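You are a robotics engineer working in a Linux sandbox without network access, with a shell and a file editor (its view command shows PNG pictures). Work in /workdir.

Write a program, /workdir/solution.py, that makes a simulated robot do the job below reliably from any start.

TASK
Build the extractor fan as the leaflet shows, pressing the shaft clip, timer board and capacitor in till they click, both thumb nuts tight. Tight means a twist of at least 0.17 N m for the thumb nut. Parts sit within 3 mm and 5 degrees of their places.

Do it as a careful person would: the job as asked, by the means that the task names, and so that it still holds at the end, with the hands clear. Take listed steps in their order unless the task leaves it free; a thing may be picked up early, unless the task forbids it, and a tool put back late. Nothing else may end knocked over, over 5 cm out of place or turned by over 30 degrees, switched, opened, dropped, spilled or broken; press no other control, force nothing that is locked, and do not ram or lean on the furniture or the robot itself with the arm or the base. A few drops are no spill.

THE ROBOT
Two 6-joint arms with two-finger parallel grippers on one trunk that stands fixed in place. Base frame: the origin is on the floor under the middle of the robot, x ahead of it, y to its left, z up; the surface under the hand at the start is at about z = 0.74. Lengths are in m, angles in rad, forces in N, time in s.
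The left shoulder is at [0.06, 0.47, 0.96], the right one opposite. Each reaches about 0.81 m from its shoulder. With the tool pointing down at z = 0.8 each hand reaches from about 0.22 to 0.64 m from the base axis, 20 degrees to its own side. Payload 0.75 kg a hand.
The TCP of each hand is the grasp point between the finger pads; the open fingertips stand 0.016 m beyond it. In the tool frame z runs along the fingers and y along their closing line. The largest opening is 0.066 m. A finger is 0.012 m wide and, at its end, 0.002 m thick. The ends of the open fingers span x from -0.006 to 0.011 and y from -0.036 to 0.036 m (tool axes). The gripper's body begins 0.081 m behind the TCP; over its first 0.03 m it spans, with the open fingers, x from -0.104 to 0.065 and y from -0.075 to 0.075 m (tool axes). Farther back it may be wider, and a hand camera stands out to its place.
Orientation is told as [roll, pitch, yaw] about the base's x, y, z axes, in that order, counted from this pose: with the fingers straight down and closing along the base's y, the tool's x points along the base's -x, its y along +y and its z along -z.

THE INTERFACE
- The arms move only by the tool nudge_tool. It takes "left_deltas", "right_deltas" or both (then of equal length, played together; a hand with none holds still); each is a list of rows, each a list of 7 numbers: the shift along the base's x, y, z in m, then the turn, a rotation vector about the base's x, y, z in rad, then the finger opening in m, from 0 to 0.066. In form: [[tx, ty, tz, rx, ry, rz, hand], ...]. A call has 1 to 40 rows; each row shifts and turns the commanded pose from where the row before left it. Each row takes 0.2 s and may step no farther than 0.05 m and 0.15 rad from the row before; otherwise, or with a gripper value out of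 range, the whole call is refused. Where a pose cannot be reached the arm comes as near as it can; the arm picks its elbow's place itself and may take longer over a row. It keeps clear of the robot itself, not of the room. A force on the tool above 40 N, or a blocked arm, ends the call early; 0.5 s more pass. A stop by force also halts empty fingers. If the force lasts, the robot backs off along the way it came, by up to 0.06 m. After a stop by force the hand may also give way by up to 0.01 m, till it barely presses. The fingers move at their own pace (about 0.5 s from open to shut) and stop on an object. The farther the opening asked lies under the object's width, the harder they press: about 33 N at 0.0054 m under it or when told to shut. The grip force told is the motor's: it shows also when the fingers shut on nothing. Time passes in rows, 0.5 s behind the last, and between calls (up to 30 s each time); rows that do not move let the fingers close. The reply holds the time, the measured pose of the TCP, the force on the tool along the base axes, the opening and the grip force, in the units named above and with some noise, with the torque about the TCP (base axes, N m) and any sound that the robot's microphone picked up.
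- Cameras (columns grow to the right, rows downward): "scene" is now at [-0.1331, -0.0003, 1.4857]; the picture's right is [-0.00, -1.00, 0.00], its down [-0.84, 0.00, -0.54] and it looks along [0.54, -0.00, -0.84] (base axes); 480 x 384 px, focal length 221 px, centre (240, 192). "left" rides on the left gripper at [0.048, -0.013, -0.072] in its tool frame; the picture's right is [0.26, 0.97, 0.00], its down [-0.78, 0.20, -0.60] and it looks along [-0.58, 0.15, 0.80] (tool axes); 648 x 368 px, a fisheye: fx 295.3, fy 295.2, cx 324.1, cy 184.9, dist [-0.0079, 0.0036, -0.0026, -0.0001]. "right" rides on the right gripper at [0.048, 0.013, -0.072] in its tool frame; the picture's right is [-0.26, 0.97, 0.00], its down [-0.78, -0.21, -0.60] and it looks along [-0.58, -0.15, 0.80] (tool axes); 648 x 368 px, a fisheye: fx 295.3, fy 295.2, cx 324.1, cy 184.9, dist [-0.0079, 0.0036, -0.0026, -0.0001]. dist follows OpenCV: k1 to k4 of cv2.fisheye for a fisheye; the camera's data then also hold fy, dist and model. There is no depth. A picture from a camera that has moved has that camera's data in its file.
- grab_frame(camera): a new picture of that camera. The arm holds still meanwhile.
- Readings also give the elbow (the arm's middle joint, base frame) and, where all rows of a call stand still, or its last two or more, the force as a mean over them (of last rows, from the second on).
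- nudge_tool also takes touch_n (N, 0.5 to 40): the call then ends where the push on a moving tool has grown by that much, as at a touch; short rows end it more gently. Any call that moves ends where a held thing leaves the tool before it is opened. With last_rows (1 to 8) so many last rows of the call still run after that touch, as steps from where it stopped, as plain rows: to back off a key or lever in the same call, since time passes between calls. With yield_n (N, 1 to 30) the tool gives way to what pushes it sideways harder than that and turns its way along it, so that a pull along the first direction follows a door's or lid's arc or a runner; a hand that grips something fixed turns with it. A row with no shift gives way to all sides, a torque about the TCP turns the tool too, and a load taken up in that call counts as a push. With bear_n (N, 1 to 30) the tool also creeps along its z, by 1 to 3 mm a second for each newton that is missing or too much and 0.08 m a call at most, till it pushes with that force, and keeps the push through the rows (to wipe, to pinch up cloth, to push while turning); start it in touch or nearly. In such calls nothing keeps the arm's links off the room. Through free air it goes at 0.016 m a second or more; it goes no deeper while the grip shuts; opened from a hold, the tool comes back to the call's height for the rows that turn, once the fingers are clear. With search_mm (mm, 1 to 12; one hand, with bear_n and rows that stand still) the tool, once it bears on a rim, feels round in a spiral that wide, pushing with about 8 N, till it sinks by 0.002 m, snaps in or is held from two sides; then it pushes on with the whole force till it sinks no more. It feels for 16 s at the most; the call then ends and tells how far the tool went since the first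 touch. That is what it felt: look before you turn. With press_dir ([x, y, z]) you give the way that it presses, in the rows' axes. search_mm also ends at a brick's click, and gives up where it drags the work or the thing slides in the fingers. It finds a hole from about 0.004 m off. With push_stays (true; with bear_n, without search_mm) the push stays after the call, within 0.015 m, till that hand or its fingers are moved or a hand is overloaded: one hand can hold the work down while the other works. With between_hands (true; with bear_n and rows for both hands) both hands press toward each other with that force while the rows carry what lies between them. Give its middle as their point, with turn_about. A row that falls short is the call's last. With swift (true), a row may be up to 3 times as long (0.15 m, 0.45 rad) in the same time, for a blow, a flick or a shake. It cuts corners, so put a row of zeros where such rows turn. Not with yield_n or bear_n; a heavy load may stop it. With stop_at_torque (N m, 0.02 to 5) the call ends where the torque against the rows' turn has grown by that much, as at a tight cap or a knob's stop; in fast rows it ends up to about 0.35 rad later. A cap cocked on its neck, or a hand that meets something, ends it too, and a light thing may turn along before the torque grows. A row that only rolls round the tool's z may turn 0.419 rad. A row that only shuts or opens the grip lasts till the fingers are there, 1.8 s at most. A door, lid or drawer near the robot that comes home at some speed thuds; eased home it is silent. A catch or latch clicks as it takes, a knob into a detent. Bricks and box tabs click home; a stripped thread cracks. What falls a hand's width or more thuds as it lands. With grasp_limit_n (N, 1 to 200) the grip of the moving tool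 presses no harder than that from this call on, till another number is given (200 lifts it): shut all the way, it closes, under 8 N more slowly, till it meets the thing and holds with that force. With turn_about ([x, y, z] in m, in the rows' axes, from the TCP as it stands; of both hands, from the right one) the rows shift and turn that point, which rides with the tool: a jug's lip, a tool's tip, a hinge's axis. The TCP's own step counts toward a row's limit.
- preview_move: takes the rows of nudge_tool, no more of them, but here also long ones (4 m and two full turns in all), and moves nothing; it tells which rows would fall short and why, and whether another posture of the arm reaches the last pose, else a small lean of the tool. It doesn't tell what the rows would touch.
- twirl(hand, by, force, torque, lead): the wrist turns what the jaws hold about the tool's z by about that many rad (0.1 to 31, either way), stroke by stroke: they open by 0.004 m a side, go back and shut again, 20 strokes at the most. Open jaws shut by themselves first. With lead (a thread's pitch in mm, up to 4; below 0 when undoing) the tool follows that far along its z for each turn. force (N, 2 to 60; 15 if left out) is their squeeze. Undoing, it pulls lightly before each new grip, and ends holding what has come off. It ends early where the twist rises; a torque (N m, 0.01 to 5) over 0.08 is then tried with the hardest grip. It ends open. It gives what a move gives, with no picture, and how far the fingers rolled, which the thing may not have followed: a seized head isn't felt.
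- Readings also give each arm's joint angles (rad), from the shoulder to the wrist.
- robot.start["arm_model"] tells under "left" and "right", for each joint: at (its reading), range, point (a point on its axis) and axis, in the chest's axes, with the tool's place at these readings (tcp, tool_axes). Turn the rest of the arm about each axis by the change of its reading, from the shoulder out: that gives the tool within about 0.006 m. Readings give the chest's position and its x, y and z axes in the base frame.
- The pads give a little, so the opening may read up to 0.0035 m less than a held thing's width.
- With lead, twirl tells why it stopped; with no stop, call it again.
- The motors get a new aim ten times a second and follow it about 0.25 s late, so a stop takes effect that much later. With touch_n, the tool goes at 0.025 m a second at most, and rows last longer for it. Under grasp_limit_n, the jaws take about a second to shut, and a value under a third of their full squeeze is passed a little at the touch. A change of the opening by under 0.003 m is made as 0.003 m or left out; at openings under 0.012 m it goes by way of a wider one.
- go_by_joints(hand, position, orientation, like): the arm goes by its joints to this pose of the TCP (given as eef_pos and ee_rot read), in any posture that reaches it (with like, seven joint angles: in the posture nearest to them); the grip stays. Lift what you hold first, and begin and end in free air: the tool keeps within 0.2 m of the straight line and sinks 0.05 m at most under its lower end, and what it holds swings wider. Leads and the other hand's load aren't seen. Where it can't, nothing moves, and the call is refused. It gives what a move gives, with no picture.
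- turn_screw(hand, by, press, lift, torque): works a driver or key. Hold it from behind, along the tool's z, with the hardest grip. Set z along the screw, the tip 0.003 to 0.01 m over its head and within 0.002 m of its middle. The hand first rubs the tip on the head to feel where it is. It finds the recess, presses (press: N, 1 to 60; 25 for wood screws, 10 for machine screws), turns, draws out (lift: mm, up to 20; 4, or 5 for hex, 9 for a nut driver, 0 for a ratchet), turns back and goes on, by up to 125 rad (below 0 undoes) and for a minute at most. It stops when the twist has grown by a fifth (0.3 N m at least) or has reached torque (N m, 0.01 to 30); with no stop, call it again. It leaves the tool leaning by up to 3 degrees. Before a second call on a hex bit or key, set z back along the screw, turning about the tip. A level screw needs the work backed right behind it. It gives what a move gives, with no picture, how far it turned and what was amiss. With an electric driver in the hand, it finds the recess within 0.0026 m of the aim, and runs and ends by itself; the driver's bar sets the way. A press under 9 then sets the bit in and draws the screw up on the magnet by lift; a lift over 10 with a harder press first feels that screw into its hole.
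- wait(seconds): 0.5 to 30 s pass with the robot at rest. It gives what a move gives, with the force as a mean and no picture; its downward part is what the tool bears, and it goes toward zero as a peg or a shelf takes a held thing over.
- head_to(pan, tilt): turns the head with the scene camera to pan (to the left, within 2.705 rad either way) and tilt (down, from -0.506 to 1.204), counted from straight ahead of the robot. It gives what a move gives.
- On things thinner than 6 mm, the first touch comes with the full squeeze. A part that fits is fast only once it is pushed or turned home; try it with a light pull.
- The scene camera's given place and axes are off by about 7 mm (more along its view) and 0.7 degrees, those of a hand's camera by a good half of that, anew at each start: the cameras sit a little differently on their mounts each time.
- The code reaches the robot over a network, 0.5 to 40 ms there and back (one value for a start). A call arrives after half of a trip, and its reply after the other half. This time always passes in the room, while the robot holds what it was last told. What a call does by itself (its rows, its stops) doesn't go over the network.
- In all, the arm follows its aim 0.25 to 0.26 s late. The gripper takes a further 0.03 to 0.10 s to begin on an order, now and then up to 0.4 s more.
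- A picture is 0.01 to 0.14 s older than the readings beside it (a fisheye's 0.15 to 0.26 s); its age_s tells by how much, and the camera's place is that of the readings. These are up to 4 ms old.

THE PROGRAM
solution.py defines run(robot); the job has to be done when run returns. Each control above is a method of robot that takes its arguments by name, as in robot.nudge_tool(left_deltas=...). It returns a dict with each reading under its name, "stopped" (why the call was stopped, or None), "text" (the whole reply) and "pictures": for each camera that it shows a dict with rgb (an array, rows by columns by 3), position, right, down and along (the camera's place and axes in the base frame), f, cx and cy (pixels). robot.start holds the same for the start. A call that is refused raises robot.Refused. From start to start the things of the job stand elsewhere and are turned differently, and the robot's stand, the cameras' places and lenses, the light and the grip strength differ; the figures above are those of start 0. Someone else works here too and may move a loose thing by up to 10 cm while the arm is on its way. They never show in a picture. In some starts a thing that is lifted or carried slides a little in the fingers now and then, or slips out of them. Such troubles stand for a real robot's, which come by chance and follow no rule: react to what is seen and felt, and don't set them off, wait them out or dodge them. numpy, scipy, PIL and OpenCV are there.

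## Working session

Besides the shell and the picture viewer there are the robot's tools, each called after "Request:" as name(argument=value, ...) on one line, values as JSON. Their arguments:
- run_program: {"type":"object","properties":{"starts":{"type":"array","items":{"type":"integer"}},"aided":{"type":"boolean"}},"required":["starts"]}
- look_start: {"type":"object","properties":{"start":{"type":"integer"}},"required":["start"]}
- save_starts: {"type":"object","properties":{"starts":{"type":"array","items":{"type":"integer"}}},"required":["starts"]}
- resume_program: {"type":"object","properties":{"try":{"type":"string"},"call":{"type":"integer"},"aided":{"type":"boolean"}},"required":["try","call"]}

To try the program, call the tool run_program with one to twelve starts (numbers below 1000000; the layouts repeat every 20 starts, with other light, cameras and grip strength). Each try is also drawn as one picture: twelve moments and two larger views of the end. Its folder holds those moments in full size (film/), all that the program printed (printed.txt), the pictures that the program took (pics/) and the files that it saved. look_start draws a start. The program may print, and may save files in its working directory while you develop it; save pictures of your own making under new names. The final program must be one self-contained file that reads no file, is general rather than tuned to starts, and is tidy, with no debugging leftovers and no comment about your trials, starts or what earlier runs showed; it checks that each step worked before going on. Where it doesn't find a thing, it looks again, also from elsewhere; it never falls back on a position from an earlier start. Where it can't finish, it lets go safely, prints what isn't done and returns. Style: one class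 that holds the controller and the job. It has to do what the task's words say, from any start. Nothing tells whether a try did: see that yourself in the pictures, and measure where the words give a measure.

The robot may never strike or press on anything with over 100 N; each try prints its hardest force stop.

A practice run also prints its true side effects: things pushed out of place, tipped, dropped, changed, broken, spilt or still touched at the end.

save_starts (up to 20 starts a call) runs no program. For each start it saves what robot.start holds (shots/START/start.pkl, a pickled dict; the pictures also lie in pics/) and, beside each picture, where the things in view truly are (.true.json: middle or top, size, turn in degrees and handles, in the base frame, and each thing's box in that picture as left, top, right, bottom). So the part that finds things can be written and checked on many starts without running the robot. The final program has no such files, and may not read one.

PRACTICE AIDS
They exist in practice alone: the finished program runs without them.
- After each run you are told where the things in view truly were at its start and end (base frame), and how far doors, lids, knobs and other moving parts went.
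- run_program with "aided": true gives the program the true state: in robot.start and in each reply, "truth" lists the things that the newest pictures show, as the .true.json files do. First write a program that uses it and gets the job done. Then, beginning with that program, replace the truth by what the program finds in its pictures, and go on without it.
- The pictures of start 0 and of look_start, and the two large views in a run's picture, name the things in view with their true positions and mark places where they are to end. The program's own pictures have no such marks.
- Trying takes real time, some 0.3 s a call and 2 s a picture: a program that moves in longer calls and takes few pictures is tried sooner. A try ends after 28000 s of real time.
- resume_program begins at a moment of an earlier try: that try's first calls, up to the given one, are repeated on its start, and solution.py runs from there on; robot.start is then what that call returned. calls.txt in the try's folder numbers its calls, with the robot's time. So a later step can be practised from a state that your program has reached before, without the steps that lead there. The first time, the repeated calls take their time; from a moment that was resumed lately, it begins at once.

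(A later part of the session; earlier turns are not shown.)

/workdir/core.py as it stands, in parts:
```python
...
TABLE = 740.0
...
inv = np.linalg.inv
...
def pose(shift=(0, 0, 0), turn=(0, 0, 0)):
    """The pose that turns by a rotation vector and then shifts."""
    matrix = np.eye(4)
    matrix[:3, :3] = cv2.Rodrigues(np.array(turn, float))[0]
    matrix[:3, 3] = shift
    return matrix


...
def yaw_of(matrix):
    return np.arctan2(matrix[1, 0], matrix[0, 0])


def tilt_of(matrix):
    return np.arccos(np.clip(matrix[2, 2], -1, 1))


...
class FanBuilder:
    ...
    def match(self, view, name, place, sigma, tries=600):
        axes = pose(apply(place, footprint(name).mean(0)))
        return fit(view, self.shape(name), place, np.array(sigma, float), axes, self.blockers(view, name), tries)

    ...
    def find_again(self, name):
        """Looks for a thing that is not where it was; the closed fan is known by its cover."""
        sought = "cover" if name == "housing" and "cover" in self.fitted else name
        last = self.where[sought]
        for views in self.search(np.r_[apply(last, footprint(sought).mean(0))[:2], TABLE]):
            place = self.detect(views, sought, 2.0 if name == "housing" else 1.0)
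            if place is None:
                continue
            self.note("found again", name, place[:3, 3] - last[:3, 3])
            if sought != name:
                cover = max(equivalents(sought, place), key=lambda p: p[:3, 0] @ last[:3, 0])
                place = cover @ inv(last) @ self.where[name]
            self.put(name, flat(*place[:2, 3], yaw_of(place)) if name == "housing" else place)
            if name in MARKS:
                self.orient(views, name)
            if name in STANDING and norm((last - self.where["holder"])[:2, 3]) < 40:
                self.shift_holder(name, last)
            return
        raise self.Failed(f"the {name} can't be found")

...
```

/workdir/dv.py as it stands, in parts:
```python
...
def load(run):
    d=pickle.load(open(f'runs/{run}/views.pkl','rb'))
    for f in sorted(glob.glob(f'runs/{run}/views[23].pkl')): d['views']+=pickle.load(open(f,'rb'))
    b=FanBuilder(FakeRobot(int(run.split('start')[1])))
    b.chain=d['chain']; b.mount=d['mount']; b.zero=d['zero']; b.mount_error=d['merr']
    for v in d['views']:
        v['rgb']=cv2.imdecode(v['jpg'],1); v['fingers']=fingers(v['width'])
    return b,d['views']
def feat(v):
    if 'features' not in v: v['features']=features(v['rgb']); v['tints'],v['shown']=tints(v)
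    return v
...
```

```bash
cd /workdir && cat src/de_plan.py; python3 dv.py 056_start1011 "(377,391,394)" 1 2
```

```text
    # ------------------------------------------------------------ planning

    def heights(self, *without, things=None):
        things = self.where if things is None else things
        return relief([(flat(0, 0), PLATFORM + LEAFLET)] + [(place, SHAPES[kind_of(name)]["solids"])
                                                            for name, place in things.items() if name not in without])

    def maps(self, *without, things=None):
        return margins(self.heights(*without, things=things))

    def grips(self, name):
        return grasps(name) + (slants(name) if name in self.tipped else [])

    def free_places(self, name, heights):
        """Places on the table, within reach, where a part could be put down."""
        if name in STANDING:
            return []
        heights, step = widened(heights, 22), 60 if name in ("cover", "housing", *self.tipped) else 30
        return [place for x in range(240, 560, step) for y in range(-420, 421, step)
                for place in rests(name, x, y, name in self.tipped)
                if headroom(heights, apply(place, footprint(name))) > -1]

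    @staticmethod
    def options(hand, name, place, maps, grips, room=14.0, lean_cost=2.0):
        """For each grasp of a part at a place: the least cost and the tool pose that has it."""
        tools = equivalents(name, place)[None] @ np.array([grip[0] for grip in grips])[:, None]
        level = np.abs(tools[..., 2, 1]) < 0.14
        costs = np.full(level.shape, np.inf)
        if level.any():
            costs[level] = effort(hand, tools[level]) + lean_cost * lean_of(tools[level]) ** 2
        least, chosen = np.full(len(grips), np.inf), tools[:, 0].copy()
        for i in np.flatnonzero(np.isfinite(costs.min(1))):
            skin = finger_skin(min(OPEN, grips[i][1] + room))
            for k in np.argsort(costs[i]):
                if costs[i, k] >= least[i]:
                    break
                tight, roomy, wide = (headroom(heights, apply(tools[i, k], points))
                                      for heights, points in zip(maps, (skin, skin, HAND_SKIN)))
                cost = costs[i, k] + (np.inf if tight < 0.3 or wide < 4 else (roomy < 0.3) + 0.5 * (wide < 15))
                if cost < least[i]:
                    least[i], chosen[i] = cost, tools[i, k]
        return least + [grip[2] for grip in grips], chosen

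    def rate(self, name, place, maps, *terms):
        """The cost of every grasp of a part at a place, the left hand's first."""
        return np.concatenate([self.options(hand, name, place, maps, self.grips(name), *terms)[0] for hand in HANDS])

    def rate_seat(self, name, seat, maps):
        return self.rate(name, seat, maps, 8.0, 12.0 if HANDLING[kind_of(name)][3] > 2 else 4.0)

    def rate_touches(self, stand, maps, ways):
        """For each hand: the cost of these ways to touch something in the housing."""
        return [self.options(hand, "housing", stand, maps, ways, 0.0, 12.0)[0] for hand in HANDS]

    def route(self, name, goal, seated):
        """The first leg of the best way to the goal, by regrasping on the table if need be.

        It gives the hand, the grasp, the place to go to and whether that is the goal."""
        maps, places = self.maps(name), [self.where[name], goal]
        costs = [self.rate(name, places[0], maps), (self.rate_seat if seated else self.rate)(name, goal, maps)]
        if not np.isfinite(costs[0].min() + costs[1].min()):
            raise self.Failed(f"no hand gets at the {name} or at its place")
        if (costs[0] + costs[1]).min() > costs[0].min() + costs[1].min() + RELAY_COST:
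            places += self.free_places(name, self.heights(name))
            costs += [self.rate(name, place, maps) + 0.2 for place in places[2:]]
        costs, spots = np.array(costs), np.array([place[:2, 3] for place in places])
        legs = np.array([(cost + costs).min(1) + norm(spots - spot, axis=1) / 600 for cost, spot in zip(costs, spots)])
        totals, before = dijkstra(legs + RELAY_COST, indices=0, return_predecessors=True)
        if not np.isfinite(totals[1]):
            raise self.Failed(f"there is no way to carry the {name}")
        first = 1
        while before[first] != 0:
            first = before[first]
        side, grip = divmod((costs[0] + costs[first]).argmin(), len(self.grips(name)))
        self.note("route", name, HANDS[side], grip, totals[1], places[first][:3, 3], first == 1)
        return HANDS[side], self.grips(name)[grip], places[first], first == 1

    def best_rest(self, name, heights, grips=None, hands=HANDS):
        """The free place to which a part is most easily brought with one of these grasps; None if there is none."""
        maps, places = margins(heights - (0 if grips is None else LEEWAY)), self.free_places(name, heights)
        if grips is None:
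            grips, start = self.grips(name), self.where[name]
            lifts = self.rate(name, start, self.maps(name))
        else:
            lifts, start = 0.0, self.tool(hands[0])
        costs = [(lifts + np.concatenate([self.options(hand, name, place, maps, grips)[0] for hand in hands])).min()
                 + norm(place[:2, 3] - start[:2, 3]) / 600 for place in places]
        return places[np.argmin(costs)] if np.isfinite(min(costs, default=np.inf)) else None

    @staticmethod
    def nut_work(name, stands):
        """For each place of the housing, turning hand and brace of the other hand: the cost of tightening a nut."""
        studs, holds = stands @ pose(SEATS[name][0]), stands[:, None] @ braces(name)
        wrists, costs = holds[..., :2, 3] - HAND_LENGTH * holds[..., :2, 2], []
        for hand in HANDS:
            turning = np.min([effort(hand, studs @ tool_at((0, 0, 15), heading)) for heading in (0, 2.1, 4.2)], 0)
            apart = np.min([norm(first[:, None] - second, axis=2) for first in arm_line(hand, studs[:, :2, 3])
                            for second in arm_line(OTHER[hand], wrists)], 0)
            costs.append(2 * turning[:, None] + effort(OTHER[hand], holds) + shortfall(apart, 200, 160)
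                         + shortfall(studs[:, :1, 3], 250, 222) + shortfall(wrists[..., 0], 200, 110))
        return np.stack(costs, 1)

    def brace_costs(self, name, stand, maps):
        """The same for one place of the housing, with regard to what stands about."""
        room = headroom(maps[2], np.array([apply(tool, HAND_SKIN) for tool in stand @ braces(name)]))
        return self.nut_work(name, stand[None])[0] + shortfall(room, 16, 4)

    def rough_costs(self, name, goals, lean_cost):
        """The cost of carrying a part to each of many goals, by the arms' reach alone."""
        grips = self.grips(name)
        picks = self.rate(name, self.where[name], self.maps(things={})).reshape(2, -1)
        turns = equivalents(name, np.eye(4))[::max(1, HANDLING[kind_of(name)][3] // 3)]
        upright = [i for i, grip in enumerate(grips) if lean_of(grip[0]) < 0.1][:4]
        direct, best = np.full((2, len(goals)), np.inf)
        for hand, pick in zip(HANDS, picks):
            for i in {*upright, *[i for i in np.argsort(pick)[:3 if len(turns) > 2 else 10] if np.isfinite(pick[i])]}:
                tool = grips[i][0]
                cost = effort(hand, goals[:, None] @ (turns @ tool)).min(1) + lean_cost * lean_of(tool) ** 2
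                direct, best = np.minimum(direct, pick[i] + cost), np.minimum(best, cost)
        return direct if name in STANDING else np.minimum(direct, best + min(picks.min(), 9) + 2 * RELAY_COST)

    def crowded(self, name, stands):
        """For each place of the housing: whether this thing lies in its way."""
        points = apply(self.where[name], footprint(name))[:, :2]
        points = cv2.convexHull(points.astype(np.float32))[:, 0]
        points = np.vstack([points, (points + np.roll(points, 1, 0)) / 2, points.mean(0)])
        own = (points - stands[:, None, :2, 3]) @ stands[:, :2, :2]
        return (np.abs(own - (0, 11.5)) < (90 + 18, 86.5 + 18)).all(2).any(1)

    def judge_stand(self, stand):
        """The cost of the job with the housing at this place, and the parts that have to make way first."""
        things, total, in_way = {**self.where, "housing": stand}, 0.0, []
        moved = stand is not self.where["housing"]
        for name in SEATS:
            place = things.pop(name)
            maps = self.maps(things=things)
            pick, seat = self.rate(name, place, maps), self.rate_seat(name, stand @ pose(SEATS[name][0]), maps)
            blocked = np.isinf(pick).all()
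            if blocked and np.isinf(self.rate(name, place, self.maps("housing", things=things))).all():
                pick = self.rate(name, place, self.maps(things={}))
            elif moved and (blocked or self.crowded(name, stand[None])[0]):
                in_way.append(name)
                pick = self.rate(name, place, self.maps(name)) + 2 * RELAY_COST
            total += min((pick + seat).min(), np.inf if name in STANDING else pick.min() + seat.min() + 2 * RELAY_COST)
            if name in CLICKING:
                total += np.min(self.rate_touches(stand, maps, tampers(name)))
            if name in NUTS:
                total += self.brace_costs(name, stand, maps).min()
                total += np.mean([min(self.brace_costs(name, stand @ drift, maps).min(), 20) for drift in DRIFTS])
            if not np.isfinite(total):
                break
        return total, in_way

    def rank_stands(self, stands):
        """The best of these places for the housing: for each the cost, the parts in its way and the place."""
        here = self.where["housing"]
        costs = norm(stands[:, :2, 3] - here[:2, 3], axis=1) / 600
        for name in (*SEATS, "holder"):
            costs += self.crowded(name, stands) * (1e3 if name in (*STANDING, "holder") else 2 * RELAY_COST)
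        costs += 1e3 * ((footprint("housing") @ stands[:, 0, :3].T + stands[:, 0, 3]).min(0) < 200)
        for name in (*STANDING, *NUTS, "housing", "cover", "motor", "capacitor", "filter"):
            stands, costs = stands[costs < 1e3], costs[costs < 1e3]
            if not len(stands):
                return []
            if name in NUTS:
                costs += self.nut_work(name, stands).min((1, 2))
            elif name == "housing":
                costs += self.rough_costs(name, stands, 2.0)
            else:
                costs += self.rough_costs(name, stands @ pose(SEATS[name][0]), 4.0) * (4 if name == "motor" else 1)
        choices, lifts = [], self.rate("housing", here, self.maps("housing"))
        while len(choices) < 40 and costs.min() < 1e3 and sum(choice[0] < 1e3 for choice in choices) < 10:
            stand = stands[costs.argmin()]
            costs[np.abs(stands - stand)[:, :2].max(1)[:, [0, 3]].dot((1 / 0.3, 1 / 35)) < 1] = np.inf
            total, in_way = self.judge_stand(stand)
            drops = self.rate("housing", stand, self.maps("housing", *in_way))
            carry = min((lifts + drops).min(), lifts.min() + drops.min() + 4 * RELAY_COST)
            choices.append((total + carry + 2 * RELAY_COST, in_way, stand))
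        return choices

    def choose_stand(self):
        """The best place for the housing, and the parts that have to make way for it."""
        grid = corners(range(295, 500, 20), range(-240, 361, 30), np.arange(24) * np.pi / 12)
        choices = [(*self.judge_stand(self.where["housing"]), self.where["housing"])]
        for shift in corners((0, 10), (0, 15), (0, np.pi / 24)):
            choices += self.rank_stands(np.array([flat(*spot) for spot in grid + shift]))
            if sum(choice[0] < 1e3 for choice in choices) >= 8:
                break
        total, in_way, stand = min(choices, key=lambda choice: choice[0])
        self.note("stand", stand[:2, 3], np.degrees(yaw_of(stand)), in_way, total, np.array([c[0] for c in choices]))
        if not np.isfinite(total):
            raise self.Failed("there is no place for the housing at which the hands can fit every part")
        return stand, in_way
```

View /workdir/pics/m.png

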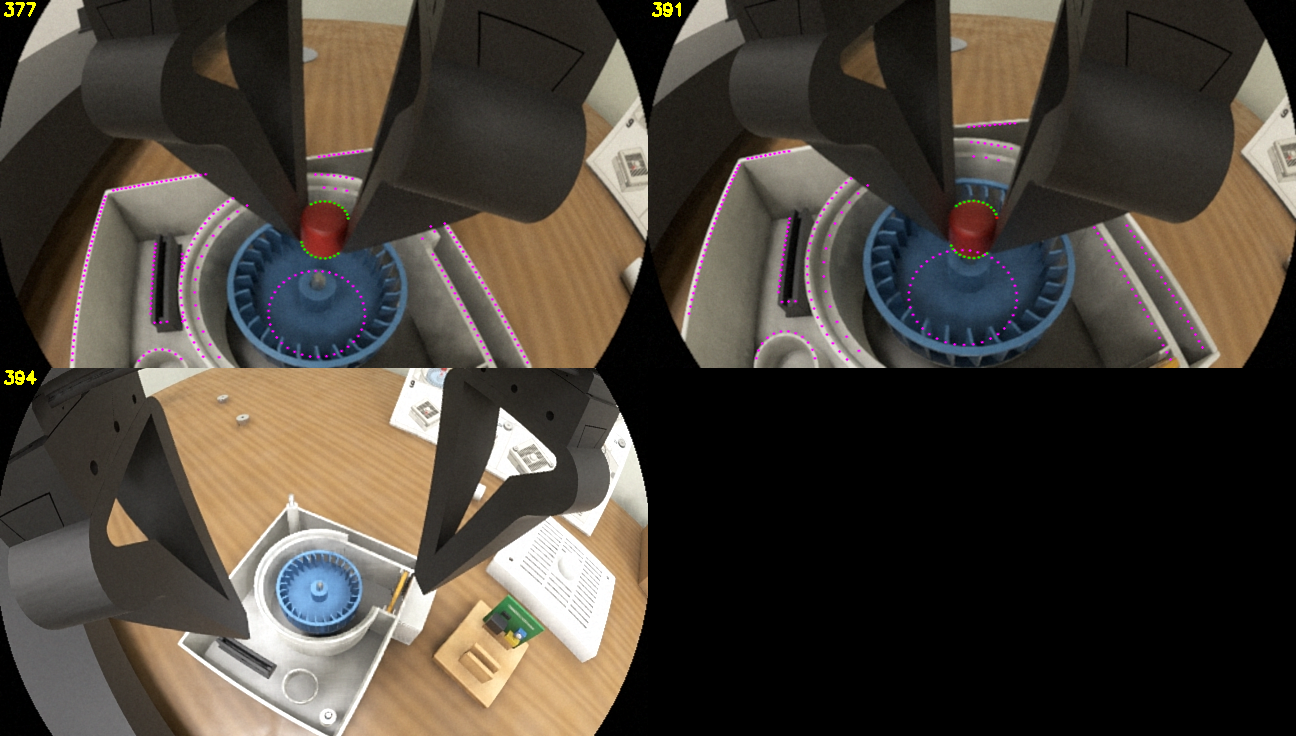

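```bash
cd /workdir && cat src/c_fit.py | sed -n 1,200p; sed -n 1,60p dv.py
```

```text
# ---------------------------------------------------------------- fitting a model to a picture

# A picture is burnt out where it is brighter than this; an edge that is missing there counts for less.
GLARE = 350


def in_sight(view, points, blockers):
    """Which points lie in the picture with neither the fingers nor a blocker before them."""
    eye = view["camera"][:3, 3]
    free = in_frame(view["lens"], project(view["lens"], apply(inv(view["camera"]), points)))
    for where, solids, margin in [(view["tool"], view["fingers"], 0.8), *[(w, s, 0.3) for w, s in blockers]]:
        free &= ~hidden(apply(inv(where), points), apply(inv(where), eye), solids, margin)
    return free


def visible_edges(view, shape, place, blockers):
    """The edges of a shape at a place that the camera can see, in the base frame."""
    eye = apply(inv(place), view["camera"][:3, 3])
    edges = outline(shape, eye)
    edges = edges[~hidden(edges[:, :3], eye, shape["solids"])]
    points, turn = apply(place, edges[:, :3]), place[:3, :3].T
    return np.c_[points, edges[:, 3:6] @ turn, edges[:, 6:9] @ turn, edges[:, 9]][in_sight(view, points, blockers)]


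def edge_pixels(view, edges):
    """Where edges lie in the picture: pixel, tangent, normal and half width."""
    local = inv(view["camera"])
    centre, ahead, aside = (project(view["lens"], apply(local, edges[:, :3] + shift))
                            for shift in (0, edges[:, 3:6] * 0.5, edges[:, 6:9]))
    tangent = (ahead - centre) / (norm(ahead - centre, axis=1)[:, None] + 1e-9)
    normal = np.c_[-tangent[:, 1], tangent[:, 0]]
    half = ((aside - centre) * normal).sum(1)
    normal *= np.where(half < 0, -1, 1)[:, None]
    return centre, tangent, normal, np.where(edges[:, 9] <= SLOT, np.abs(half).clip(1), 0)


def find_edges(view, edges, reach):
    """The strongest fitting edge near each model edge: its pixel, normal, offset and weight."""
    centre, tangent, normal, half = edge_pixels(view, edges)
    offsets = np.arange(-reach, reach + 0.01, 0.5)

    def slope(shift):
        spots = centre[:, None] + (offsets + shift[:, None])[..., None] * normal[:, None]
        return sum(sample(view["features"], spots + (along * tangent + 0.7 * normal)[:, None])
                   - sample(view["features"], spots + (along * tangent - 0.7 * normal)[:, None])
                   for along in (-1.3, 0, 1.3)) / 3

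    kind = edges[:, 9:].astype(int)
    change = slope(-half) - (slope(half) * (kind <= SLOT)[..., None] if (kind <= SLOT).any() else 0)
    strength = np.where(kind == STEP, norm(change, axis=2), (change * CONTRAST[kind]).sum(2))
    peaks = (strength[:, 1:-1] >= strength[:, :-2]) & (strength[:, 1:-1] >= strength[:, 2:])
    merit = peaks * np.sqrt(strength[:, 1:-1].clip(0)) * np.exp(-0.7 * (offsets[1:-1] / reach) ** 2)
    best, each = merit.argmax(1) + 1, np.arange(len(edges))
    before, top, after = (strength[each, best + k] for k in (-1, 0, 1))
    offset = offsets[best] + 0.25 * np.clip((before - after) / (before - 2 * top + after - 1e-9), -2, 2)
    weight = np.clip((top - 3) / 12, 0, 1) * (merit.max(1) > 0)
    return centre + normal * offset[:, None], normal, offset, weight


def shifted(place, axes, change):
    return axes @ pose(change[:3], change[3:]) @ inv(axes) @ place


def refine(view, shape, prior, sigma, axes, blockers, change, reaches):
    """Gauss-Newton steps on a change of the prior place, given in axes and held back by sigma."""
    local = inv(view["camera"])
    information, found, count = np.zeros((6, 6)), 0.0, 0
    for reach in reaches:
        place = shifted(prior, axes, change)
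        edges = visible_edges(view, shape, place, blockers)
        if len(edges) < 8:
            break
        target, normal, offset, weight = find_edges(view, edges, reach)
        glare = sample(view["features"], target - normal * offset[:, None])[:, 0] > GLARE
        own = apply(inv(place), edges[:, :3])

        def across(trial):
            return (project(view["lens"], apply(local @ shifted(prior, axes, trial), own)) * normal).sum(1)

        goal, start, first = (target * normal).sum(1), across(change), change
        steps = np.array([1e-2] * 3 + [1e-4] * 3)
        jacobian = np.stack([(across(change + d) - start) / s for d, s in zip(np.diag(steps), steps)], 1)
        for scale in (0.5, 0.3, 0.2, 0.2):
            miss = goal - start - jacobian @ (change - first)
            trust = weight / (1 + (miss / (scale * reach)) ** 2) ** 2 * (4 / reach ** 2)
            information = jacobian.T @ (jacobian * trust[:, None])
            change = change + np.linalg.solve(information + np.diag(sigma ** -2.0),
                                              jacobian.T @ (trust * miss) - change / sigma ** 2)
        hits = weight * np.exp(-(miss / shape["fuzz"]) ** 2)
        found, count = hits.sum(), (1 - 0.7 * glare * (1 - hits)).sum()
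    return {"place": shifted(prior, axes, change), "change": change, "information": information,
            "found": found, "match": found / max(count, 20)}


def guesses(view, shape, prior, sigma, axes, blockers, tries):
    """Promising changes of the prior place, from a random search on a blurred picture."""
    edges = visible_edges(view, shape, prior, blockers)
    if len(edges) < 8:
        return []
    edges = edges[::1 + len(edges) // 160]
    _, _, normal, half = edge_pixels(view, edges)
    own, local = apply(inv(axes), edges[:, :3]), inv(view["camera"]) @ axes
    kind, random = edges[:, 9].astype(int), np.random.default_rng(0)

    def scores(changes, blur):
        image = cv2.GaussianBlur(view["features"], (0, 0), blur)
        moved = own @ Rotation.from_rotvec(changes[:, 3:]).as_matrix().transpose(0, 2, 1) + changes[:, None, :3]
        pixels = project(view["lens"], apply(local, moved))
        step = normal * (half + 1.6 * blur)[:, None]
        low, middle, high = (sample(image, pixels + k * step) for k in (-1, 0, 1))
        ridge, slope = ((change * CONTRAST[kind]).sum(2) for change in (2 * middle - low - high, high - low))
        rise = np.where(kind == STEP, norm(high - low, axis=2), slope)
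        strength = np.where(kind <= SLOT, ridge - np.abs(slope) / 2, rise / 2)
        return (np.tanh(strength.clip(0) / 20) * in_frame(view["lens"], pixels)).mean(1) \
            - 0.004 * ((changes / sigma) ** 2).sum(1)

    changes = random.normal(size=(tries, 6)) * sigma
    changes = changes[np.argsort(-scores(changes, 2.5))[:12]]
    for spread, blur in ((0.3, 2.5), (0.2, 2.0), (0.12, 1.6), (0.07, 1.2)):
        near = changes[:, None] + random.normal(size=(12, tries // 30, 6)) * sigma * spread
        near[:, 0] = changes
        merit = scores(near.reshape(-1, 6), blur).reshape(12, -1)
        changes = near[np.arange(12), merit.argmax(1)]
    return list(changes[np.argsort(-merit.max(1))[:4]])


def fit(view, shape, prior, sigma, axes=None, blockers=(), tries=0):
    """The place near the prior where the shape matches the picture best.

    sigma tells how far it may be shifted (mm) and turned (degrees) along and about the given axes."""
    sigma = np.r_[sigma[:3], np.radians(sigma[3:])]
    axes = prior if axes is None else axes
    starts = [np.zeros(6)] + (guesses(view, shape, prior, sigma, axes, blockers, tries) if tries else [])
    fits = [refine(view, shape, prior, sigma, axes, blockers, start, (6, 4, 2.5, 2)) for start in starts]
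    return max(fits, key=lambda f: f["found"] - 0.3 * ((f["change"] / sigma) ** 2).sum())


# ---------------------------------------------------------------- searching pictures by colour

WOOD = (0, 0, -0.15)


def silhouette(view, points):
    """The pixels that the hull of these points covers."""
    mask = np.zeros(view["rgb"].shape[:2], np.uint8)
    pixels = project(view["lens"], apply(inv(view["camera"]), points))
    return cv2.fillConvexPoly(mask, cv2.convexHull(np.round(pixels).astype(np.int32)), 1) > 0


def tints(view):
    """Warmth, greenness and brightness of each pixel against the table's, and which pixels show the room."""
    red, green, blue = cv2.split(np.log(cv2.GaussianBlur(view["rgb"].astype(np.float32), (0, 0), 0.8) + 8))
    colours = np.dstack([red - blue, green - (red + blue) / 2, (red + green + blue) / 3])
    shown = in_frame(view["lens"], np.dstack(np.mgrid[:368, :648][::-1]), 6)
    for half in np.split(finger_skin(view["width"]), 2):
        for z in range(16, -70, -8):
            shown &= ~silhouette(view, apply(view["tool"], half[np.abs(half[:, 2] - z + 4) < 9] * (1.15, 1, 1)))
    top = corners(range(200, 720, 10), range(-400, 650, 10), (TABLE,))
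    pixels = project(view["lens"], apply(inv(view["camera"]), top))
    table = sample(colours, pixels[sample(shown.astype(np.float32), pixels) > 0.9])
    return colours - np.median(table[table[:, 0] >= np.median(table[:, 0])], 0), shown


def likeness(colours, colour):
    return np.exp(-(((colours - np.float32(colour)) / np.float32([0.33, 0.13, 0.8])) ** 2).sum(-1))


def likely_spots(views, masks, colour, filled, free, height, count=30):
    """The spots on the table where the pictures most look like a patch of this colour and size."""
    step = 6 if filled > 60 else 3 if filled > 12 else 2
    grid = np.mgrid[100:900:step, -620:860:step, 1:2].transpose(1, 2, 3, 0)[:, :, 0] * (1, 1, TABLE + height)
    radius = norm(np.mgrid[-free - 12:free + 13:step, -free - 12:free + 13:step], axis=0)
    kernels = [(radius <= filled).astype(np.float32), ((radius >= free) & (radius <= free + 12)).astype(np.float32)]
    sums = np.zeros(grid.shape[:2] + (3,), np.float32)
    for view, mask in zip(views, masks):
        x, y, z = view["camera"][:3, 3]
        near = np.hypot(grid[:, :1, 0] - x, grid[:1, :, 1] - y) < 1.4 * (z - TABLE)
        layers = np.dstack([likeness(view["tints"], colour) * mask, likeness(view["tints"], WOOD) * mask, mask])
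        sums[near] += sample(layers, project(view["lens"], apply(inv(view["camera"]), grid[near])))
    inside, around = (cv2.filter2D(sums, -1, k / k.sum()) for k in kernels)
    inside, around = (share[..., :2] / (share[..., 2:] + 0.2) for share in (inside, around))
    merit = (inside - around)[..., 0] * np.minimum(1.5 * around[..., 1], 1) ** 2
    merit[(grid[..., 0] <= 190) | (grid[..., 0] >= 790)] = 0
    spots = []
    while len(spots) < count and merit.max() > 0.06:
        spot = grid.reshape(-1, 3)[merit.argmax()]
        spots.append((spot, merit.max()))
        merit[norm(grid - spot, axis=2) < max(filled, 20)] = 0
    return spots

"dev helpers for offline work"
import pickle,sys,json,glob,cv2,numpy as np
from core import *
import core
np.set_printoptions(precision=2,suppress=True,linewidth=200)
class FakeRobot:
    def __init__(s,start): s.start=pickle.load(open(f'shots/{start%20}/start.pkl','rb'))
def load(run):
    d=pickle.load(open(f'runs/{run}/views.pkl','rb'))
    for f in sorted(glob.glob(f'runs/{run}/views[23].pkl')): d['views']+=pickle.load(open(f,'rb'))
    b=FanBuilder(FakeRobot(int(run.split('start')[1])))
    b.chain=d['chain']; b.mount=d['mount']; b.zero=d['zero']; b.mount_error=d['merr']
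    for v in d['views']:
        v['rgb']=cv2.imdecode(v['jpg'],1); v['fingers']=fingers(v['width'])
    return b,d['views']
def feat(v):
    if 'features' not in v: v['features']=features(v['rgb']); v['tints'],v['shown']=tints(v)
    return v
def overlay(v,items,scale=2,crop=None,blockers=()):
    im=cv2.resize(v['rgb'][...,::-1],None,fx=scale,fy=scale,interpolation=cv2.INTER_CUBIC)
    allp=[]
    for k,(shape,place) in enumerate(items):
        e=visible_edges(v,shape,place,blockers)
        p=project(v['lens'],apply(inv(v['camera']),e[:,:3])); allp.append(p)
        for u in (p+0.5)*scale-0.5: cv2.circle(im,(int(u[0]*16),int(u[1]*16)),12,[(0,0,255),(0,255,0),(255,0,255)][k%3],-1,cv2.LINE_AA,4)
    if crop is not None:
        c=np.vstack(allp).mean(0)*scale if crop is not None and len(np.vstack(allp)) else np.array([324,184])*scale
        im=cv2.getRectSubPix(im,(crop[0],crop[1]),(float(c[0]),float(c[1])))
    return im[::-1,::-1]
def montage(ims,cols,name='pics/m.png'):
    h=max(i.shape[0] for i in ims); w=max(i.shape[1] for i in ims)
    rows=(len(ims)+cols-1)//cols; M=np.zeros((rows*h,cols*w,3),np.uint8)
    for k,i in enumerate(ims): M[k//cols*h:k//cols*h+i.shape[0],k%cols*w:k%cols*w+i.shape[1]]=i
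    cv2.imwrite(name,M)
def ortho(v,T,z,xr,yr,s=4,grid=10):
    xs=np.arange(xr[0],xr[1],1/s); ys=np.arange(yr[1],yr[0],-1/s); X,Y=np.meshgrid(xs,ys)
    P=apply(inv(v['camera'])@T,np.dstack([X,Y,np.full_like(X,z)]).reshape(-1,3)); u=project(v['lens'],P).reshape(X.shape+(2,)).astype(np.float32)
    im=cv2.remap(v['rgb'][...,::-1].copy(),u,None,cv2.INTER_CUBIC)
    if grid:
        for x in range(int(np.ceil(xr[0]/grid))*grid,int(xr[1]),grid):
            for y in range(int(np.ceil(yr[0]/grid))*grid,int(yr[1]),grid): cv2.circle(im,(int((x-xr[0])*s),int((yr[1]-y)*s)),3 if x==0 or y==0 else 1,(0,0,255),-1)
    return im
def show(run,ns,scale=0.9,cols=2,crop=None,name='pics/m.png'):
    b,V=load(run); ims=[]
    for v in V:
        if v['n'] in ns:
            im=np.ascontiguousarray(overlay(v,[(SHAPES[kind_of(n)],T) for n,T in v.get('fits',[])],scale,crop if v.get('fits') else None) if v.get('fits') or not crop else cv2.getRectSubPix(overlay(v,[],scale),crop,(324*scale,184*scale)))
            cv2.putText(im,str(v['n']),(3,15),0,.55,(0,255,255),2); ims.append(im)
    montage(ims,cols,name)
if __name__=='__main__':
    a=sys.argv; show(a[1],eval(a[2]),*map(eval,a[3:]))
```

```bash
cd /workdir && cat > t96.py <<'EOF'
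from dv import *
import re
for pre in sys.argv[1:]:
 for r in sorted(glob.glob(f'runs/{pre}_*')):
  L=open(r+'/out.txt').read(); run=r[5:]
  S=[(int(n),nm,float(f),float(m)) for n,nm,f,m in re.findall(r'\[(\d+) \d+s\] spot (\w+(?: \d)?) \[.*found (\S+) match (\S+)',L)]
  low=[s for s in S if s[3]<(0.66 if s[1]=='housing' else 0.5)]
  if not low: continue
  b,V=load(run); D={v['n']:v for v in V}
  for n,nm,f,m in low:
    v=feat(D[n]); b.where=v['where']; b.held=v['held']; b.fitted=v['fitted']; b.tipped={'capacitor'}
    if nm not in b.where: continue
    g=b.match(v,nm,b.where[nm],(5,5,3,0.8,0.8,3),2000)
    print(run,n,nm,f,m,'->',round(g['found']),round(g['match'],2),g['change'][:3],np.degrees(g['change'][3:]),[h[0] for h in v['held'].values() if h])
EOF
timeout 550 python3 t96.py 056 048 2>&1 | cut -c1-170
```

```text
056_start1007 894 nut 2 28.0 0.41 -> 28 0.41 [-0.09 -0.02 -0.33] [-0.01 -0.    0.  ] []
056_start1011 151 housing 108.0 0.65 -> 131 0.79 [0.14 0.97 0.49] [-0.83 -0.49 -0.33] ['mount']
056_start1011 391 housing 54.0 0.31 -> 150 0.88 [ 1.02 -1.32  3.22] [-0.17 -0.07  0.11] ['clip']
056_start1012 895 nut 1 28.0 0.41 -> 29 0.43 [-2.11 -1.03  1.53] [-0.03  0.07  0.01] []
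056_start1013 481 board 42.0 0.44 -> 43 0.45 [-0.55 -1.09  0.21] [ 0.02  0.04 -0.84] []
056_start1013 908 nut 1 23.0 0.33 -> 22 0.33 [ 1.08 -1.17  0.13] [-0.  0. -0.] []
056_start1013 950 nut 2 1.0 0.01 -> 0 0.01 [-0.5   0.45 -0.07] [-0. -0. -0.] []
056_start1013 1168 nut 2 29.0 0.43 -> 29 0.43 [0.2  1.53 0.63] [-0.01  0.08  0.  ] []
056_start1016 146 mount 30.0 0.38 -> 42 0.53 [-3.35  4.39  0.84] [-0.01 -0.02  0.  ] []
056_start1016 156 housing 45.0 0.22 -> 46 0.22 [ 9.39 -2.31  0.16] [-0.26 -0.25 -4.07] ['mount']
056_start1016 171 housing 103.0 0.63 -> 103 0.63 [ 0.34 -0.07  0.13] [ 0.21  0.15 -0.03] ['mount']
056_start1016 740 nut 1 33.0 0.48 -> 33 0.48 [ 0.04 -0.02  0.46] [ 0.03  0.01 -0.  ] []
056_start1017 662 housing 0.0 0.0 -> 0 0.0 [0. 0. 0.] [0. 0. 0.] []
056_start1017 682 housing 0.0 0.01 -> 1 0.01 [-0.16 -0.9   0.32] [-0.02  0.02  0.54] []
056_start1018 986 nut 2 26.0 0.38 -> 25 0.37 [-0.14 -0.29  0.46] [-0.   -0.01 -0.  ] []
056_start1018 1170 nut 2 32.0 0.47 -> 32 0.48 [0.77 0.66 0.4 ] [0.01 0.01 0.  ] []
056_start1018 1252 nut 2 32.0 0.47 -> 33 0.48 [9.74 3.63 0.21] [-0.02  0.06  0.01] []
056_start1019 115 mount 1.0 0.01 -> 1 0.01 [ 0.2   0.58 -0.05] [-0.  0. -0.] []
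056_start1019 429 board 38.0 0.38 -> 40 0.4 [-1.01  0.42 -0.16] [ 0.05  0.12 -3.69] []
056_start1019 431 board 40.0 0.42 -> 41 0.42 [ 1.1   0.07 -0.6 ] [ 0.05 -0.03 -1.26] []
056_start1019 444 board 44.0 0.47 -> 42 0.45 [0.17 2.04 0.  ] [ 0.02  0.02 -0.33] []
056_start1019 1122 nut 2 31.0 0.46 -> 31 0.46 [ 3.98 10.79  2.32] [-0.02  0.05  0.  ] []
056_start1019 1185 nut 2 31.0 0.45 -> 31 0.45 [2.3  4.93 1.02] [-0.01  0.05  0.  ] []
056_start1028 397 board 41.0 0.44 -> 44 0.47 [-1.84 -1.01 -1.28] [ 0.1  -0.03 -2.34] []
056_start1028 401 board 39.0 0.43 -> 41 0.44 [ 0.12 -0.29 -0.74] [0.02 0.02 0.12] []
056_start1028 437 board 42.0 0.45 -> 38 0.41 [ 1.4  -1.38 -0.14] [-0.07  0.07 -0.61] []
056_start1030 297 impeller 9.0 0.04 -> 8 0.04 [10.86  3.71  1.85] [-0.03  0.   -0.  ] []
056_start1034 438 board 50.0 0.46 -> 59 0.54 [0.08 0.49 0.25] [ 0.21 -0.66 -0.  ] []
056_start1034 616 board 17.0 0.15 -> 38 0.35 [2.2  3.79 0.13] [ 0.12 -0.17  2.16] []
056_start1034 618 board 36.0 0.37 -> 39 0.4 [-4.73  2.96 -0.46] [-0.04 -0.15 -2.95] []
056_start1034 667 board 42.0 0.39 -> 42 0.39 [-0.8   0.64 -0.11] [ 0.07 -0.    0.74] []
056_start1034 1119 nut 1 29.0 0.42 -> 29 0.42 [3.05 3.17 0.11] [-0.06 -0.   -0.  ] []
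056_start1034 1193 nut 1 29.0 0.43 -> 29 0.43 [2.44 3.61 0.14] [-0.04  0.01  0.  ] []
048_start1000 603 cover 56.0 0.21 -> 63 0.24 [ 1.75  4.89 -0.85] [0.32 0.62 0.5 ] []
048_start1000 861 nut 2 31.0 0.45 -> 31 0.46 [ 0.85 -1.44 -0.54] [ 0.01 -0.02 -0.  ] []
048_start1000 1041 nut 2 26.0 0.38 -> 28 0.41 [-2.79 -4.77  0.3 ] [ 0.04 -0.    0.  ] []
048_start1001 701 nut 1 21.0 0.31 -> 21 0.31 [-0.   -0.26  0.54] [ 0.   -0.02 -0.  ] []
048_start1003 412 board 44.0 0.47 -> 43 0.44 [-2.09 -0.82 -0.86] [-0.1  -0.06  0.47] []
048_start1003 416 board 30.0 0.48 -> 31 0.49 [-0.12 -0.06 -0.01] [-0.07 -0.04  0.05] []
048_start1004 493 ring 3.0 0.03 -> 5 0.04 [-4.47 -5.74  1.65] [-0.09  0.11  0.  ] []
048_start1006 71 mount 1.0 0.0 -> 0 0.0 [ 0.72 -0.07 -0.03] [-0. -0. -0.] []
048_start1006 249 housing 111.0 0.6 -> 158 0.86 [0.87 2.07 2.12] [ 0.41 -0.13 -0.  ] ['flap']
048_start1006 788 nut 1 22.0 0.33 -> 22 0.33 [ 0.14 -0.16 -0.22] [-0.02  0.   -0.  ] []
048_start1008 437 board 43.0 0.47 -> 44 0.47 [-0.86 -0.29 -0.67] [ 0.09 -0.03 -3.45] []
048_start1008 440 board 42.0 0.45 -> 43 0.46 [-0.43  1.55 -0.32] [ 0.02 -0.07  0.16] []
048_start1008 479 board 45.0 0.49 -> 45 0.48 [-0.56 -0.5  -0.41] [-0.01 -0.02 -0.47] []
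048_start1010 739 nut 1 1.0 0.01 -> 1 0.01 [-2.12 -1.16 -0.34] [ 0. -0.  0.] []
048_start1010 786 nut 1 28.0 0.42 -> 29 0.42 [ 0.1  -0.54  0.85] [-0.01 -0.04 -0.  ] []
048_start1010 976 nut 1 26.0 0.39 -> 27 0.4 [-2.01 -2.61  0.94] [0.04 0.02 0.  ] []
048_start1015 924 nut 2 31.0 0.46 -> 31 0.46 [-0.26 -0.07  0.13] [ 0.01  0.02 -0.  ] []
```

```bash
cd /workdir && cat > t97.py <<'EOF'
from dv import *
import re
for pre in sys.argv[1:]:
 for r in sorted(glob.glob(f'runs/{pre}_*')):
  V=pickle.load(open(r+'/views.pkl','rb'))['views']
  for f in sorted(glob.glob(r+'/views[23].pkl')): V+=pickle.load(open(f,'rb'))
  out=[];first=None
  for v in V:
    if 'cover' in v['fitted']:
        F=[p for n,p in v.get('fits',[]) if n=='cover']
        if F:
            out.append(F[0][2,3]-TABLE-46)
            if first is None: first=inv(v['where']['housing']@pose((0,0,46)))@F[0]; hz=v['where']['housing'][2,3]-TABLE; t=tilt_of(F[0])
            rel=inv(v['where']['housing']@pose((0,0,46)))@v['where']['cover']
  if out: print(r[5:],'hz %.1f'%hz,'first',first[:3,3],'tilt %.1f'%np.degrees(t),'kept',rel[:3,3],'yaw %.1f tilt %.1f'%((np.degrees(yaw_of(rel))+90)%180-90,np.degrees(tilt_of(rel))),np.round(out[:8],1))
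EOF
timeout 550 python3 t97.py 056 048 2>&1 | cut -c1-190
```

```text
056_start1007 hz -0.3 first [-0.1   0.2   0.12] tilt 0.1 kept [-0.32  0.36  0.11] yaw -0.1 tilt 0.1 [-0.2 -0.8 -0.9 -0.8  0.5  0.8  1.8  2. ]
056_start1012 hz -0.1 first [0.32 0.2  0.19] tilt 0.4 kept [-0.11  0.41  1.61] yaw 0.2 tilt 0.5 [ 0.1  0.3  0.4  0.5  0.6  0.8 -0.3  0.3]
056_start1013 hz -0.0 first [0.48 0.11 0.05] tilt 0.3 kept [0.18 0.12 0.08] yaw 0.1 tilt 0.1 [ 0.  -0.6 -1.  -0.8  0.2 -0.9 -0.5  0.1]
056_start1016 hz -0.0 first [-0.74  1.31  0.34] tilt 0.5 kept [-1.38  0.85  0.46] yaw 0.2 tilt 0.2 [0.3 0.4 0.4 0.5 0.5 0.4 0.4 0.4]
056_start1017 hz -0.5 first [0.18 0.04 0.78] tilt 0.3 kept [ 0.12 -0.75  4.75] yaw 0.0 tilt 0.3 [ 0.3  0.8 -0.3 -0.2]
056_start1018 hz 0.5 first [ 0.23  0.48 -0.09] tilt 0.3 kept [ 0.36 -0.03  0.22] yaw 0.0 tilt 0.3 [0.4 0.3 0.2 0.9 0.3 1.3 1.5 1.5]
056_start1019 hz 0.0 first [-0.44  1.    0.25] tilt 0.0 kept [-1.12  0.09  0.4 ] yaw -0.1 tilt 0.0 [ 0.3 -0.4 -0.6 -0.3  0.2  0.9  1.9  1.8]
056_start1025 hz 0.5 first [-0.76  0.07 -0.09] tilt 0.5 kept [-1.17 -0.17  0.17] yaw 0.1 tilt 0.2 [0.4 0.8 1.  1.  0.6 0.4 1.2 1.5]
056_start1028 hz 0.3 first [0.14 0.13 0.33] tilt 0.1 kept [ 0.07 -0.11  0.29] yaw -0.1 tilt 0.1 [ 0.6  0.4  0.2 -0.1  0.1 -0.9 -0.6 -0.7]
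056_start1030 hz 0.4 first [ 0.23 -0.23  0.09] tilt 0.3 kept [-0.51 -0.34  0.28] yaw -0.0 tilt 0.1 [ 0.5 -0.2  0.  -0.1  0.3  0.4  0.1 -0.1]
056_start1034 hz -0.1 first [-0.74 -0.16  0.19] tilt 0.1 kept [-0.56  0.18  0.03] yaw -0.1 tilt 0.2 [ 0.1 -0.6 -0.5 -1.4 -0.3 -1.8 -0.8 -0.2]
048_start1000 hz 0.0 first [0.23 0.39 0.02] tilt 0.4 kept [0.04 0.3  0.22] yaw -0.0 tilt 0.1 [ 0.  -0.4 -0.7 -0.7 -1.7  1.   0.7  0.8]
048_start1001 hz 0.0 first [ 0.82 -0.22  0.57] tilt 0.3 kept [ 0.59 -0.17  0.44] yaw 0.0 tilt 0.3 [0.6 0.3 0.2 0.2 0.3 0.5 1.4 1.7]
048_start1002 hz 0.6 first [ 0.61  0.89 -0.08] tilt 0.2 kept [0.82 1.08 0.15] yaw 0.1 tilt 0.4 [ 0.5  0.2  0.5  0.3  0.8  1.2 -0.3 -0.2]
048_start1003 hz -0.9 first [ 0.06 -0.34  0.1 ] tilt 0.5 kept [-0.25 -0.14  0.24] yaw 0.1 tilt 0.1 [-0.8 -0.6 -0.7 -0.4 -0.4 -0.4  0.8  1. ]
048_start1004 hz -0.3 first [0.58 0.65 0.22] tilt 0.1 kept [0.26 0.43 0.35] yaw -0.1 tilt 0.1 [-0.1  0.9  0.8  0.8  0.5  0.6  1.4  1.5]
048_start1005 hz 0.4 first [-0.48  0.5  -0.31] tilt 0.5 kept [-0.57 -0.18  0.34] yaw 0.1 tilt 0.1 [0.1 1.  1.  1.1 0.9 0.7 0.8 0.9]
048_start1006 hz -0.2 first [ 0.45 -0.09 -0.29] tilt 0.2 kept [0.24 0.13 0.  ] yaw -0.0 tilt 0.2 [-0.5  0.7  0.7  0.5  0.6  0.4  0.1 -0.1]
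048_start1008 hz 0.5 first [1.17 0.72 0.01] tilt 0.1 kept [1.02 0.44 0.31] yaw -0.1 tilt 0.3 [ 0.5  0.2  0.2  0.2  0.5 -2.2 -0.7 -0.5]
048_start1009 hz -0.4 first [-0.17  0.4   0.34] tilt 0.3 kept [-0.29  0.61  0.29] yaw 0.0 tilt 0.2 [-0.1  0.2  0.3  0.   0.3  0.6  0.1  0.2]
048_start1010 hz 0.5 first [ 1.41  0.32 -0.83] tilt 0.5 kept [0.9  1.1  1.02] yaw 0.1 tilt 0.1 [-0.4 -0.4 -0.3 -0.2  0.6  0.2  0.2  0.5]
048_start1014 hz -0.2 first [0.57 0.28 0.17] tilt 0.2 kept [0.64 0.08 0.57] yaw -0.1 tilt 0.1 [ 0.  -0.7 -0.6 -1.2 -0.4 -1.7 -1.8 -1.9]
048_start1015 hz -0.7 first [-0.61  0.11  0.21] tilt 0.2 kept [-0.14 -0.19  0.42] yaw -0.0 tilt 0.2 [-0.5 -0.   0.7  0.   0.5  0.7  0.5  0.5]
```

```bash
cd /workdir && for r in runs/0[345]*_*; do awk -v r=${r#runs/} '/=====/{step=$4" "$5} /left the tool/{drop=1} /found again/{ $1="";$2=""; print r, step, (drop?"DROP":""), $0; drop=0}' $r/out.txt 2>/dev/null; done | sed 's/found again//' | awk '{$1=$1};1' | cut -c1-100 | paste - - | column -t -s$'\t' | head -70
```

```text
bash: column: command not found
```

```bash
cd /workdir && for r in runs/0[345]*_*; do awk -v r=${r#runs/} '/=====/{step=$4" "$5} /left the tool/{drop=1} /found again/{ $1="";$2=""; print r, step, (drop?"DROP":""), $0; drop=0}' $r/out.txt 2>/dev/null; done | sed 's/found again//; s/_start/_/; s/install/i/; s/\.[0-9]*//g' | awk '{$1=$1};1' | cut -c1-70 | paste - - - | head -70
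```

```text
030_10 i motor motor [ 7 85 0]	030_10 i motor DROP motor [-0 -0 -0]	030_10 fasten nut DROP nut 1 [ 0 -0 0 ]
030_15 i motor motor [ 56 -69 0]	031_14 i capacitor capacitor [ 2 -72 -0 ]	031_15 i capacitor capacitor [ 2 6 -0]
031_15 i capacitor capacitor [12 20 0]	031_15 i capacitor capacitor [ -6 -15 -0]	031_15 i capacitor capacitor [ -1 -19 0 ]
031_15 i capacitor capacitor [ 43 -28 0]	031_15 i capacitor DROP capacitor [ 29 -11 12]	031_15 i capacitor capacitor [-20 60 -0]
031_9 place_housing filter [-59 -55 -0]	031_9 fasten nut DROP nut 1 [ 10 -39 -0]	031_9 fasten nut nut 1 [-0 -0 -0 ]
031_9 fasten nut nut 1 [ 0 -0 0]	034_13 nut 1 [-1 2 0]	034_13 nut 1 [-0 0 0]
034_13 nut 1 [-0 0 -0]	034_13 nut 2 [0 1 0]	034_13 nut 2 [-1 1 0]
034_13 nut 2 [ 1 0 -0]	034_13 clip [ 2 -1 -0 ]	034_13 clip [-0 -3 0]
034_13 clip [ 0 0 -0]	034_13 motor [ -0 -11 -0]	034_13 motor [ 0 0 -0]
034_13 motor [-0 -0 0]	034_13 mount [-2 1 -0]	034_13 mount [-1 0 0]
034_13 mount [-43 -27 0]	034_13 filter [-0 2 0]	034_13 filter [ 2 -0 -0]
034_13 impeller [ 0 0 -0]	034_13 impeller [-4 5 -0]	035_101 fasten nut DROP nut 2 [18 -5 0]
035_101 fasten nut nut 2 [-56 67 -0]	039_107 i impeller DROP impeller [-13 39 0]	039_107 i cover DROP cover [-1 -1 0]
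039_114 i ring DROP ring [16 56 0]	039_117 i motor motor [ 30 -86 0]	039_118 place_housing DROP housing [ 4 2 -0 ]
039_118 i mount mount [70 -1 -0]	040_123 i cover DROP cover [-1 -0 1]	040_123 fasten nut DROP nut 2 [19 94 -0]
040_123 fasten nut nut 2 [ 186 -297 -72]	040_125 i capacitor capacitor [-36 22 0]	040_126 i clip DROP clip [-34 19 -0]
040_128 fasten nut DROP nut 1 [-0 1 0]	040_128 fasten nut DROP nut 1 [-1 1 0]	040_131 i capacitor capacitor [ 6 -38 -2]
040_135 i capacitor capacitor [ 2 9 -0]	040_135 i capacitor capacitor [ -9 -23 0 ]	040_135 fasten nut DROP nut 1 [-0 -0 0]
043_124 mount mount [-1 16 -0]	043_124 motor motor [ 1 -0 -0]	043_124 nut 1 nut 1 [0 0 0 ]
043_124 nut 1 nut 1 [ -0 0 -14]	043_124 clip clip [-7 2 0]	043_124 clip clip [-0 -0 -0]
045_120 i motor motor [87 22 -0 ]	045_123 i mount DROP mount [ 1 6 -0]	045_123 i clip DROP clip [ -1 -10 7]
045_126 i mount mount [ -1 -75 -0]	045_126 fasten nut DROP nut 2 [-5 -8 11]	045_127 i mount DROP mount [22 57 -0 ]
045_127 i ring ring [-98 -6 -0 ]	045_127 fasten nut DROP nut 2 [13 44 0]	045_136 i cover DROP cover [ 46 -45 0]
045_136 i cover cover [-0 0 -0]	045_138 i clip clip [ 49 -37 -0]	045_139 i capacitor capacitor [-78 -0 0]
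048_1000 i cover cover [91 15 -0]	048_1002 place_housing DROP housing [-0 1 -0]	048_1004 i ring ring [-71 -5 -0]
048_1006 place_housing mount [-18 -59 0]	048_1006 i ring DROP ring [-2 2 -0]	048_1006 i cover DROP cover [ 12 -22 0]
048_1009 place_housing DROP housing [-2 -5 0]	048_1009 i cover DROP cover [-1 -5 0]	048_1010 fasten nut nut 1 [ 52 -23 0]
049_1002 fasten nut DROP nut 2 [-0 0 0]	049_1006 fasten nut nut 2 [ -1 -70 0]	053_1014 cover [ -3 -79 -1]
053_129 fasten nut housing [-11 -11 1 ]	053_136 DROP cover [0 1 0]	054_136 DROP nut 1 [-29 -22 14]
054_136 nut 1 [-66 37 -14]	055_1002 motor [94 21 0]	055_1002 DROP cover [ 35 -60 -1]
055_1002 DROP cover [ 2 -1 -0]	055_1002 fasten nut DROP nut 1 [ 3 13 0]	055_1006 DROP motor [-28 20 -0]
055_1009 fasten nut DROP nut 2 [-30 -45 14]	055_136 fasten nut nut 2 [-27 60 0]	056_1011 i clip housing [ 0 -0 1]
056_1013 i cover DROP cover [-0 -0 -0]	056_1013 fasten nut nut 2 [-42 46 0]	056_1016 i mount housing [20 29 -0 ]
056_1017 i cover housing [-13 -35 5]	056_1017 i cover housing [415 70 0]	056_1019 i mount mount [14 53 -0]
056_1025 i motor DROP motor [-35 75 17]	056_1030 i impeller impeller [51 55 0]	
```

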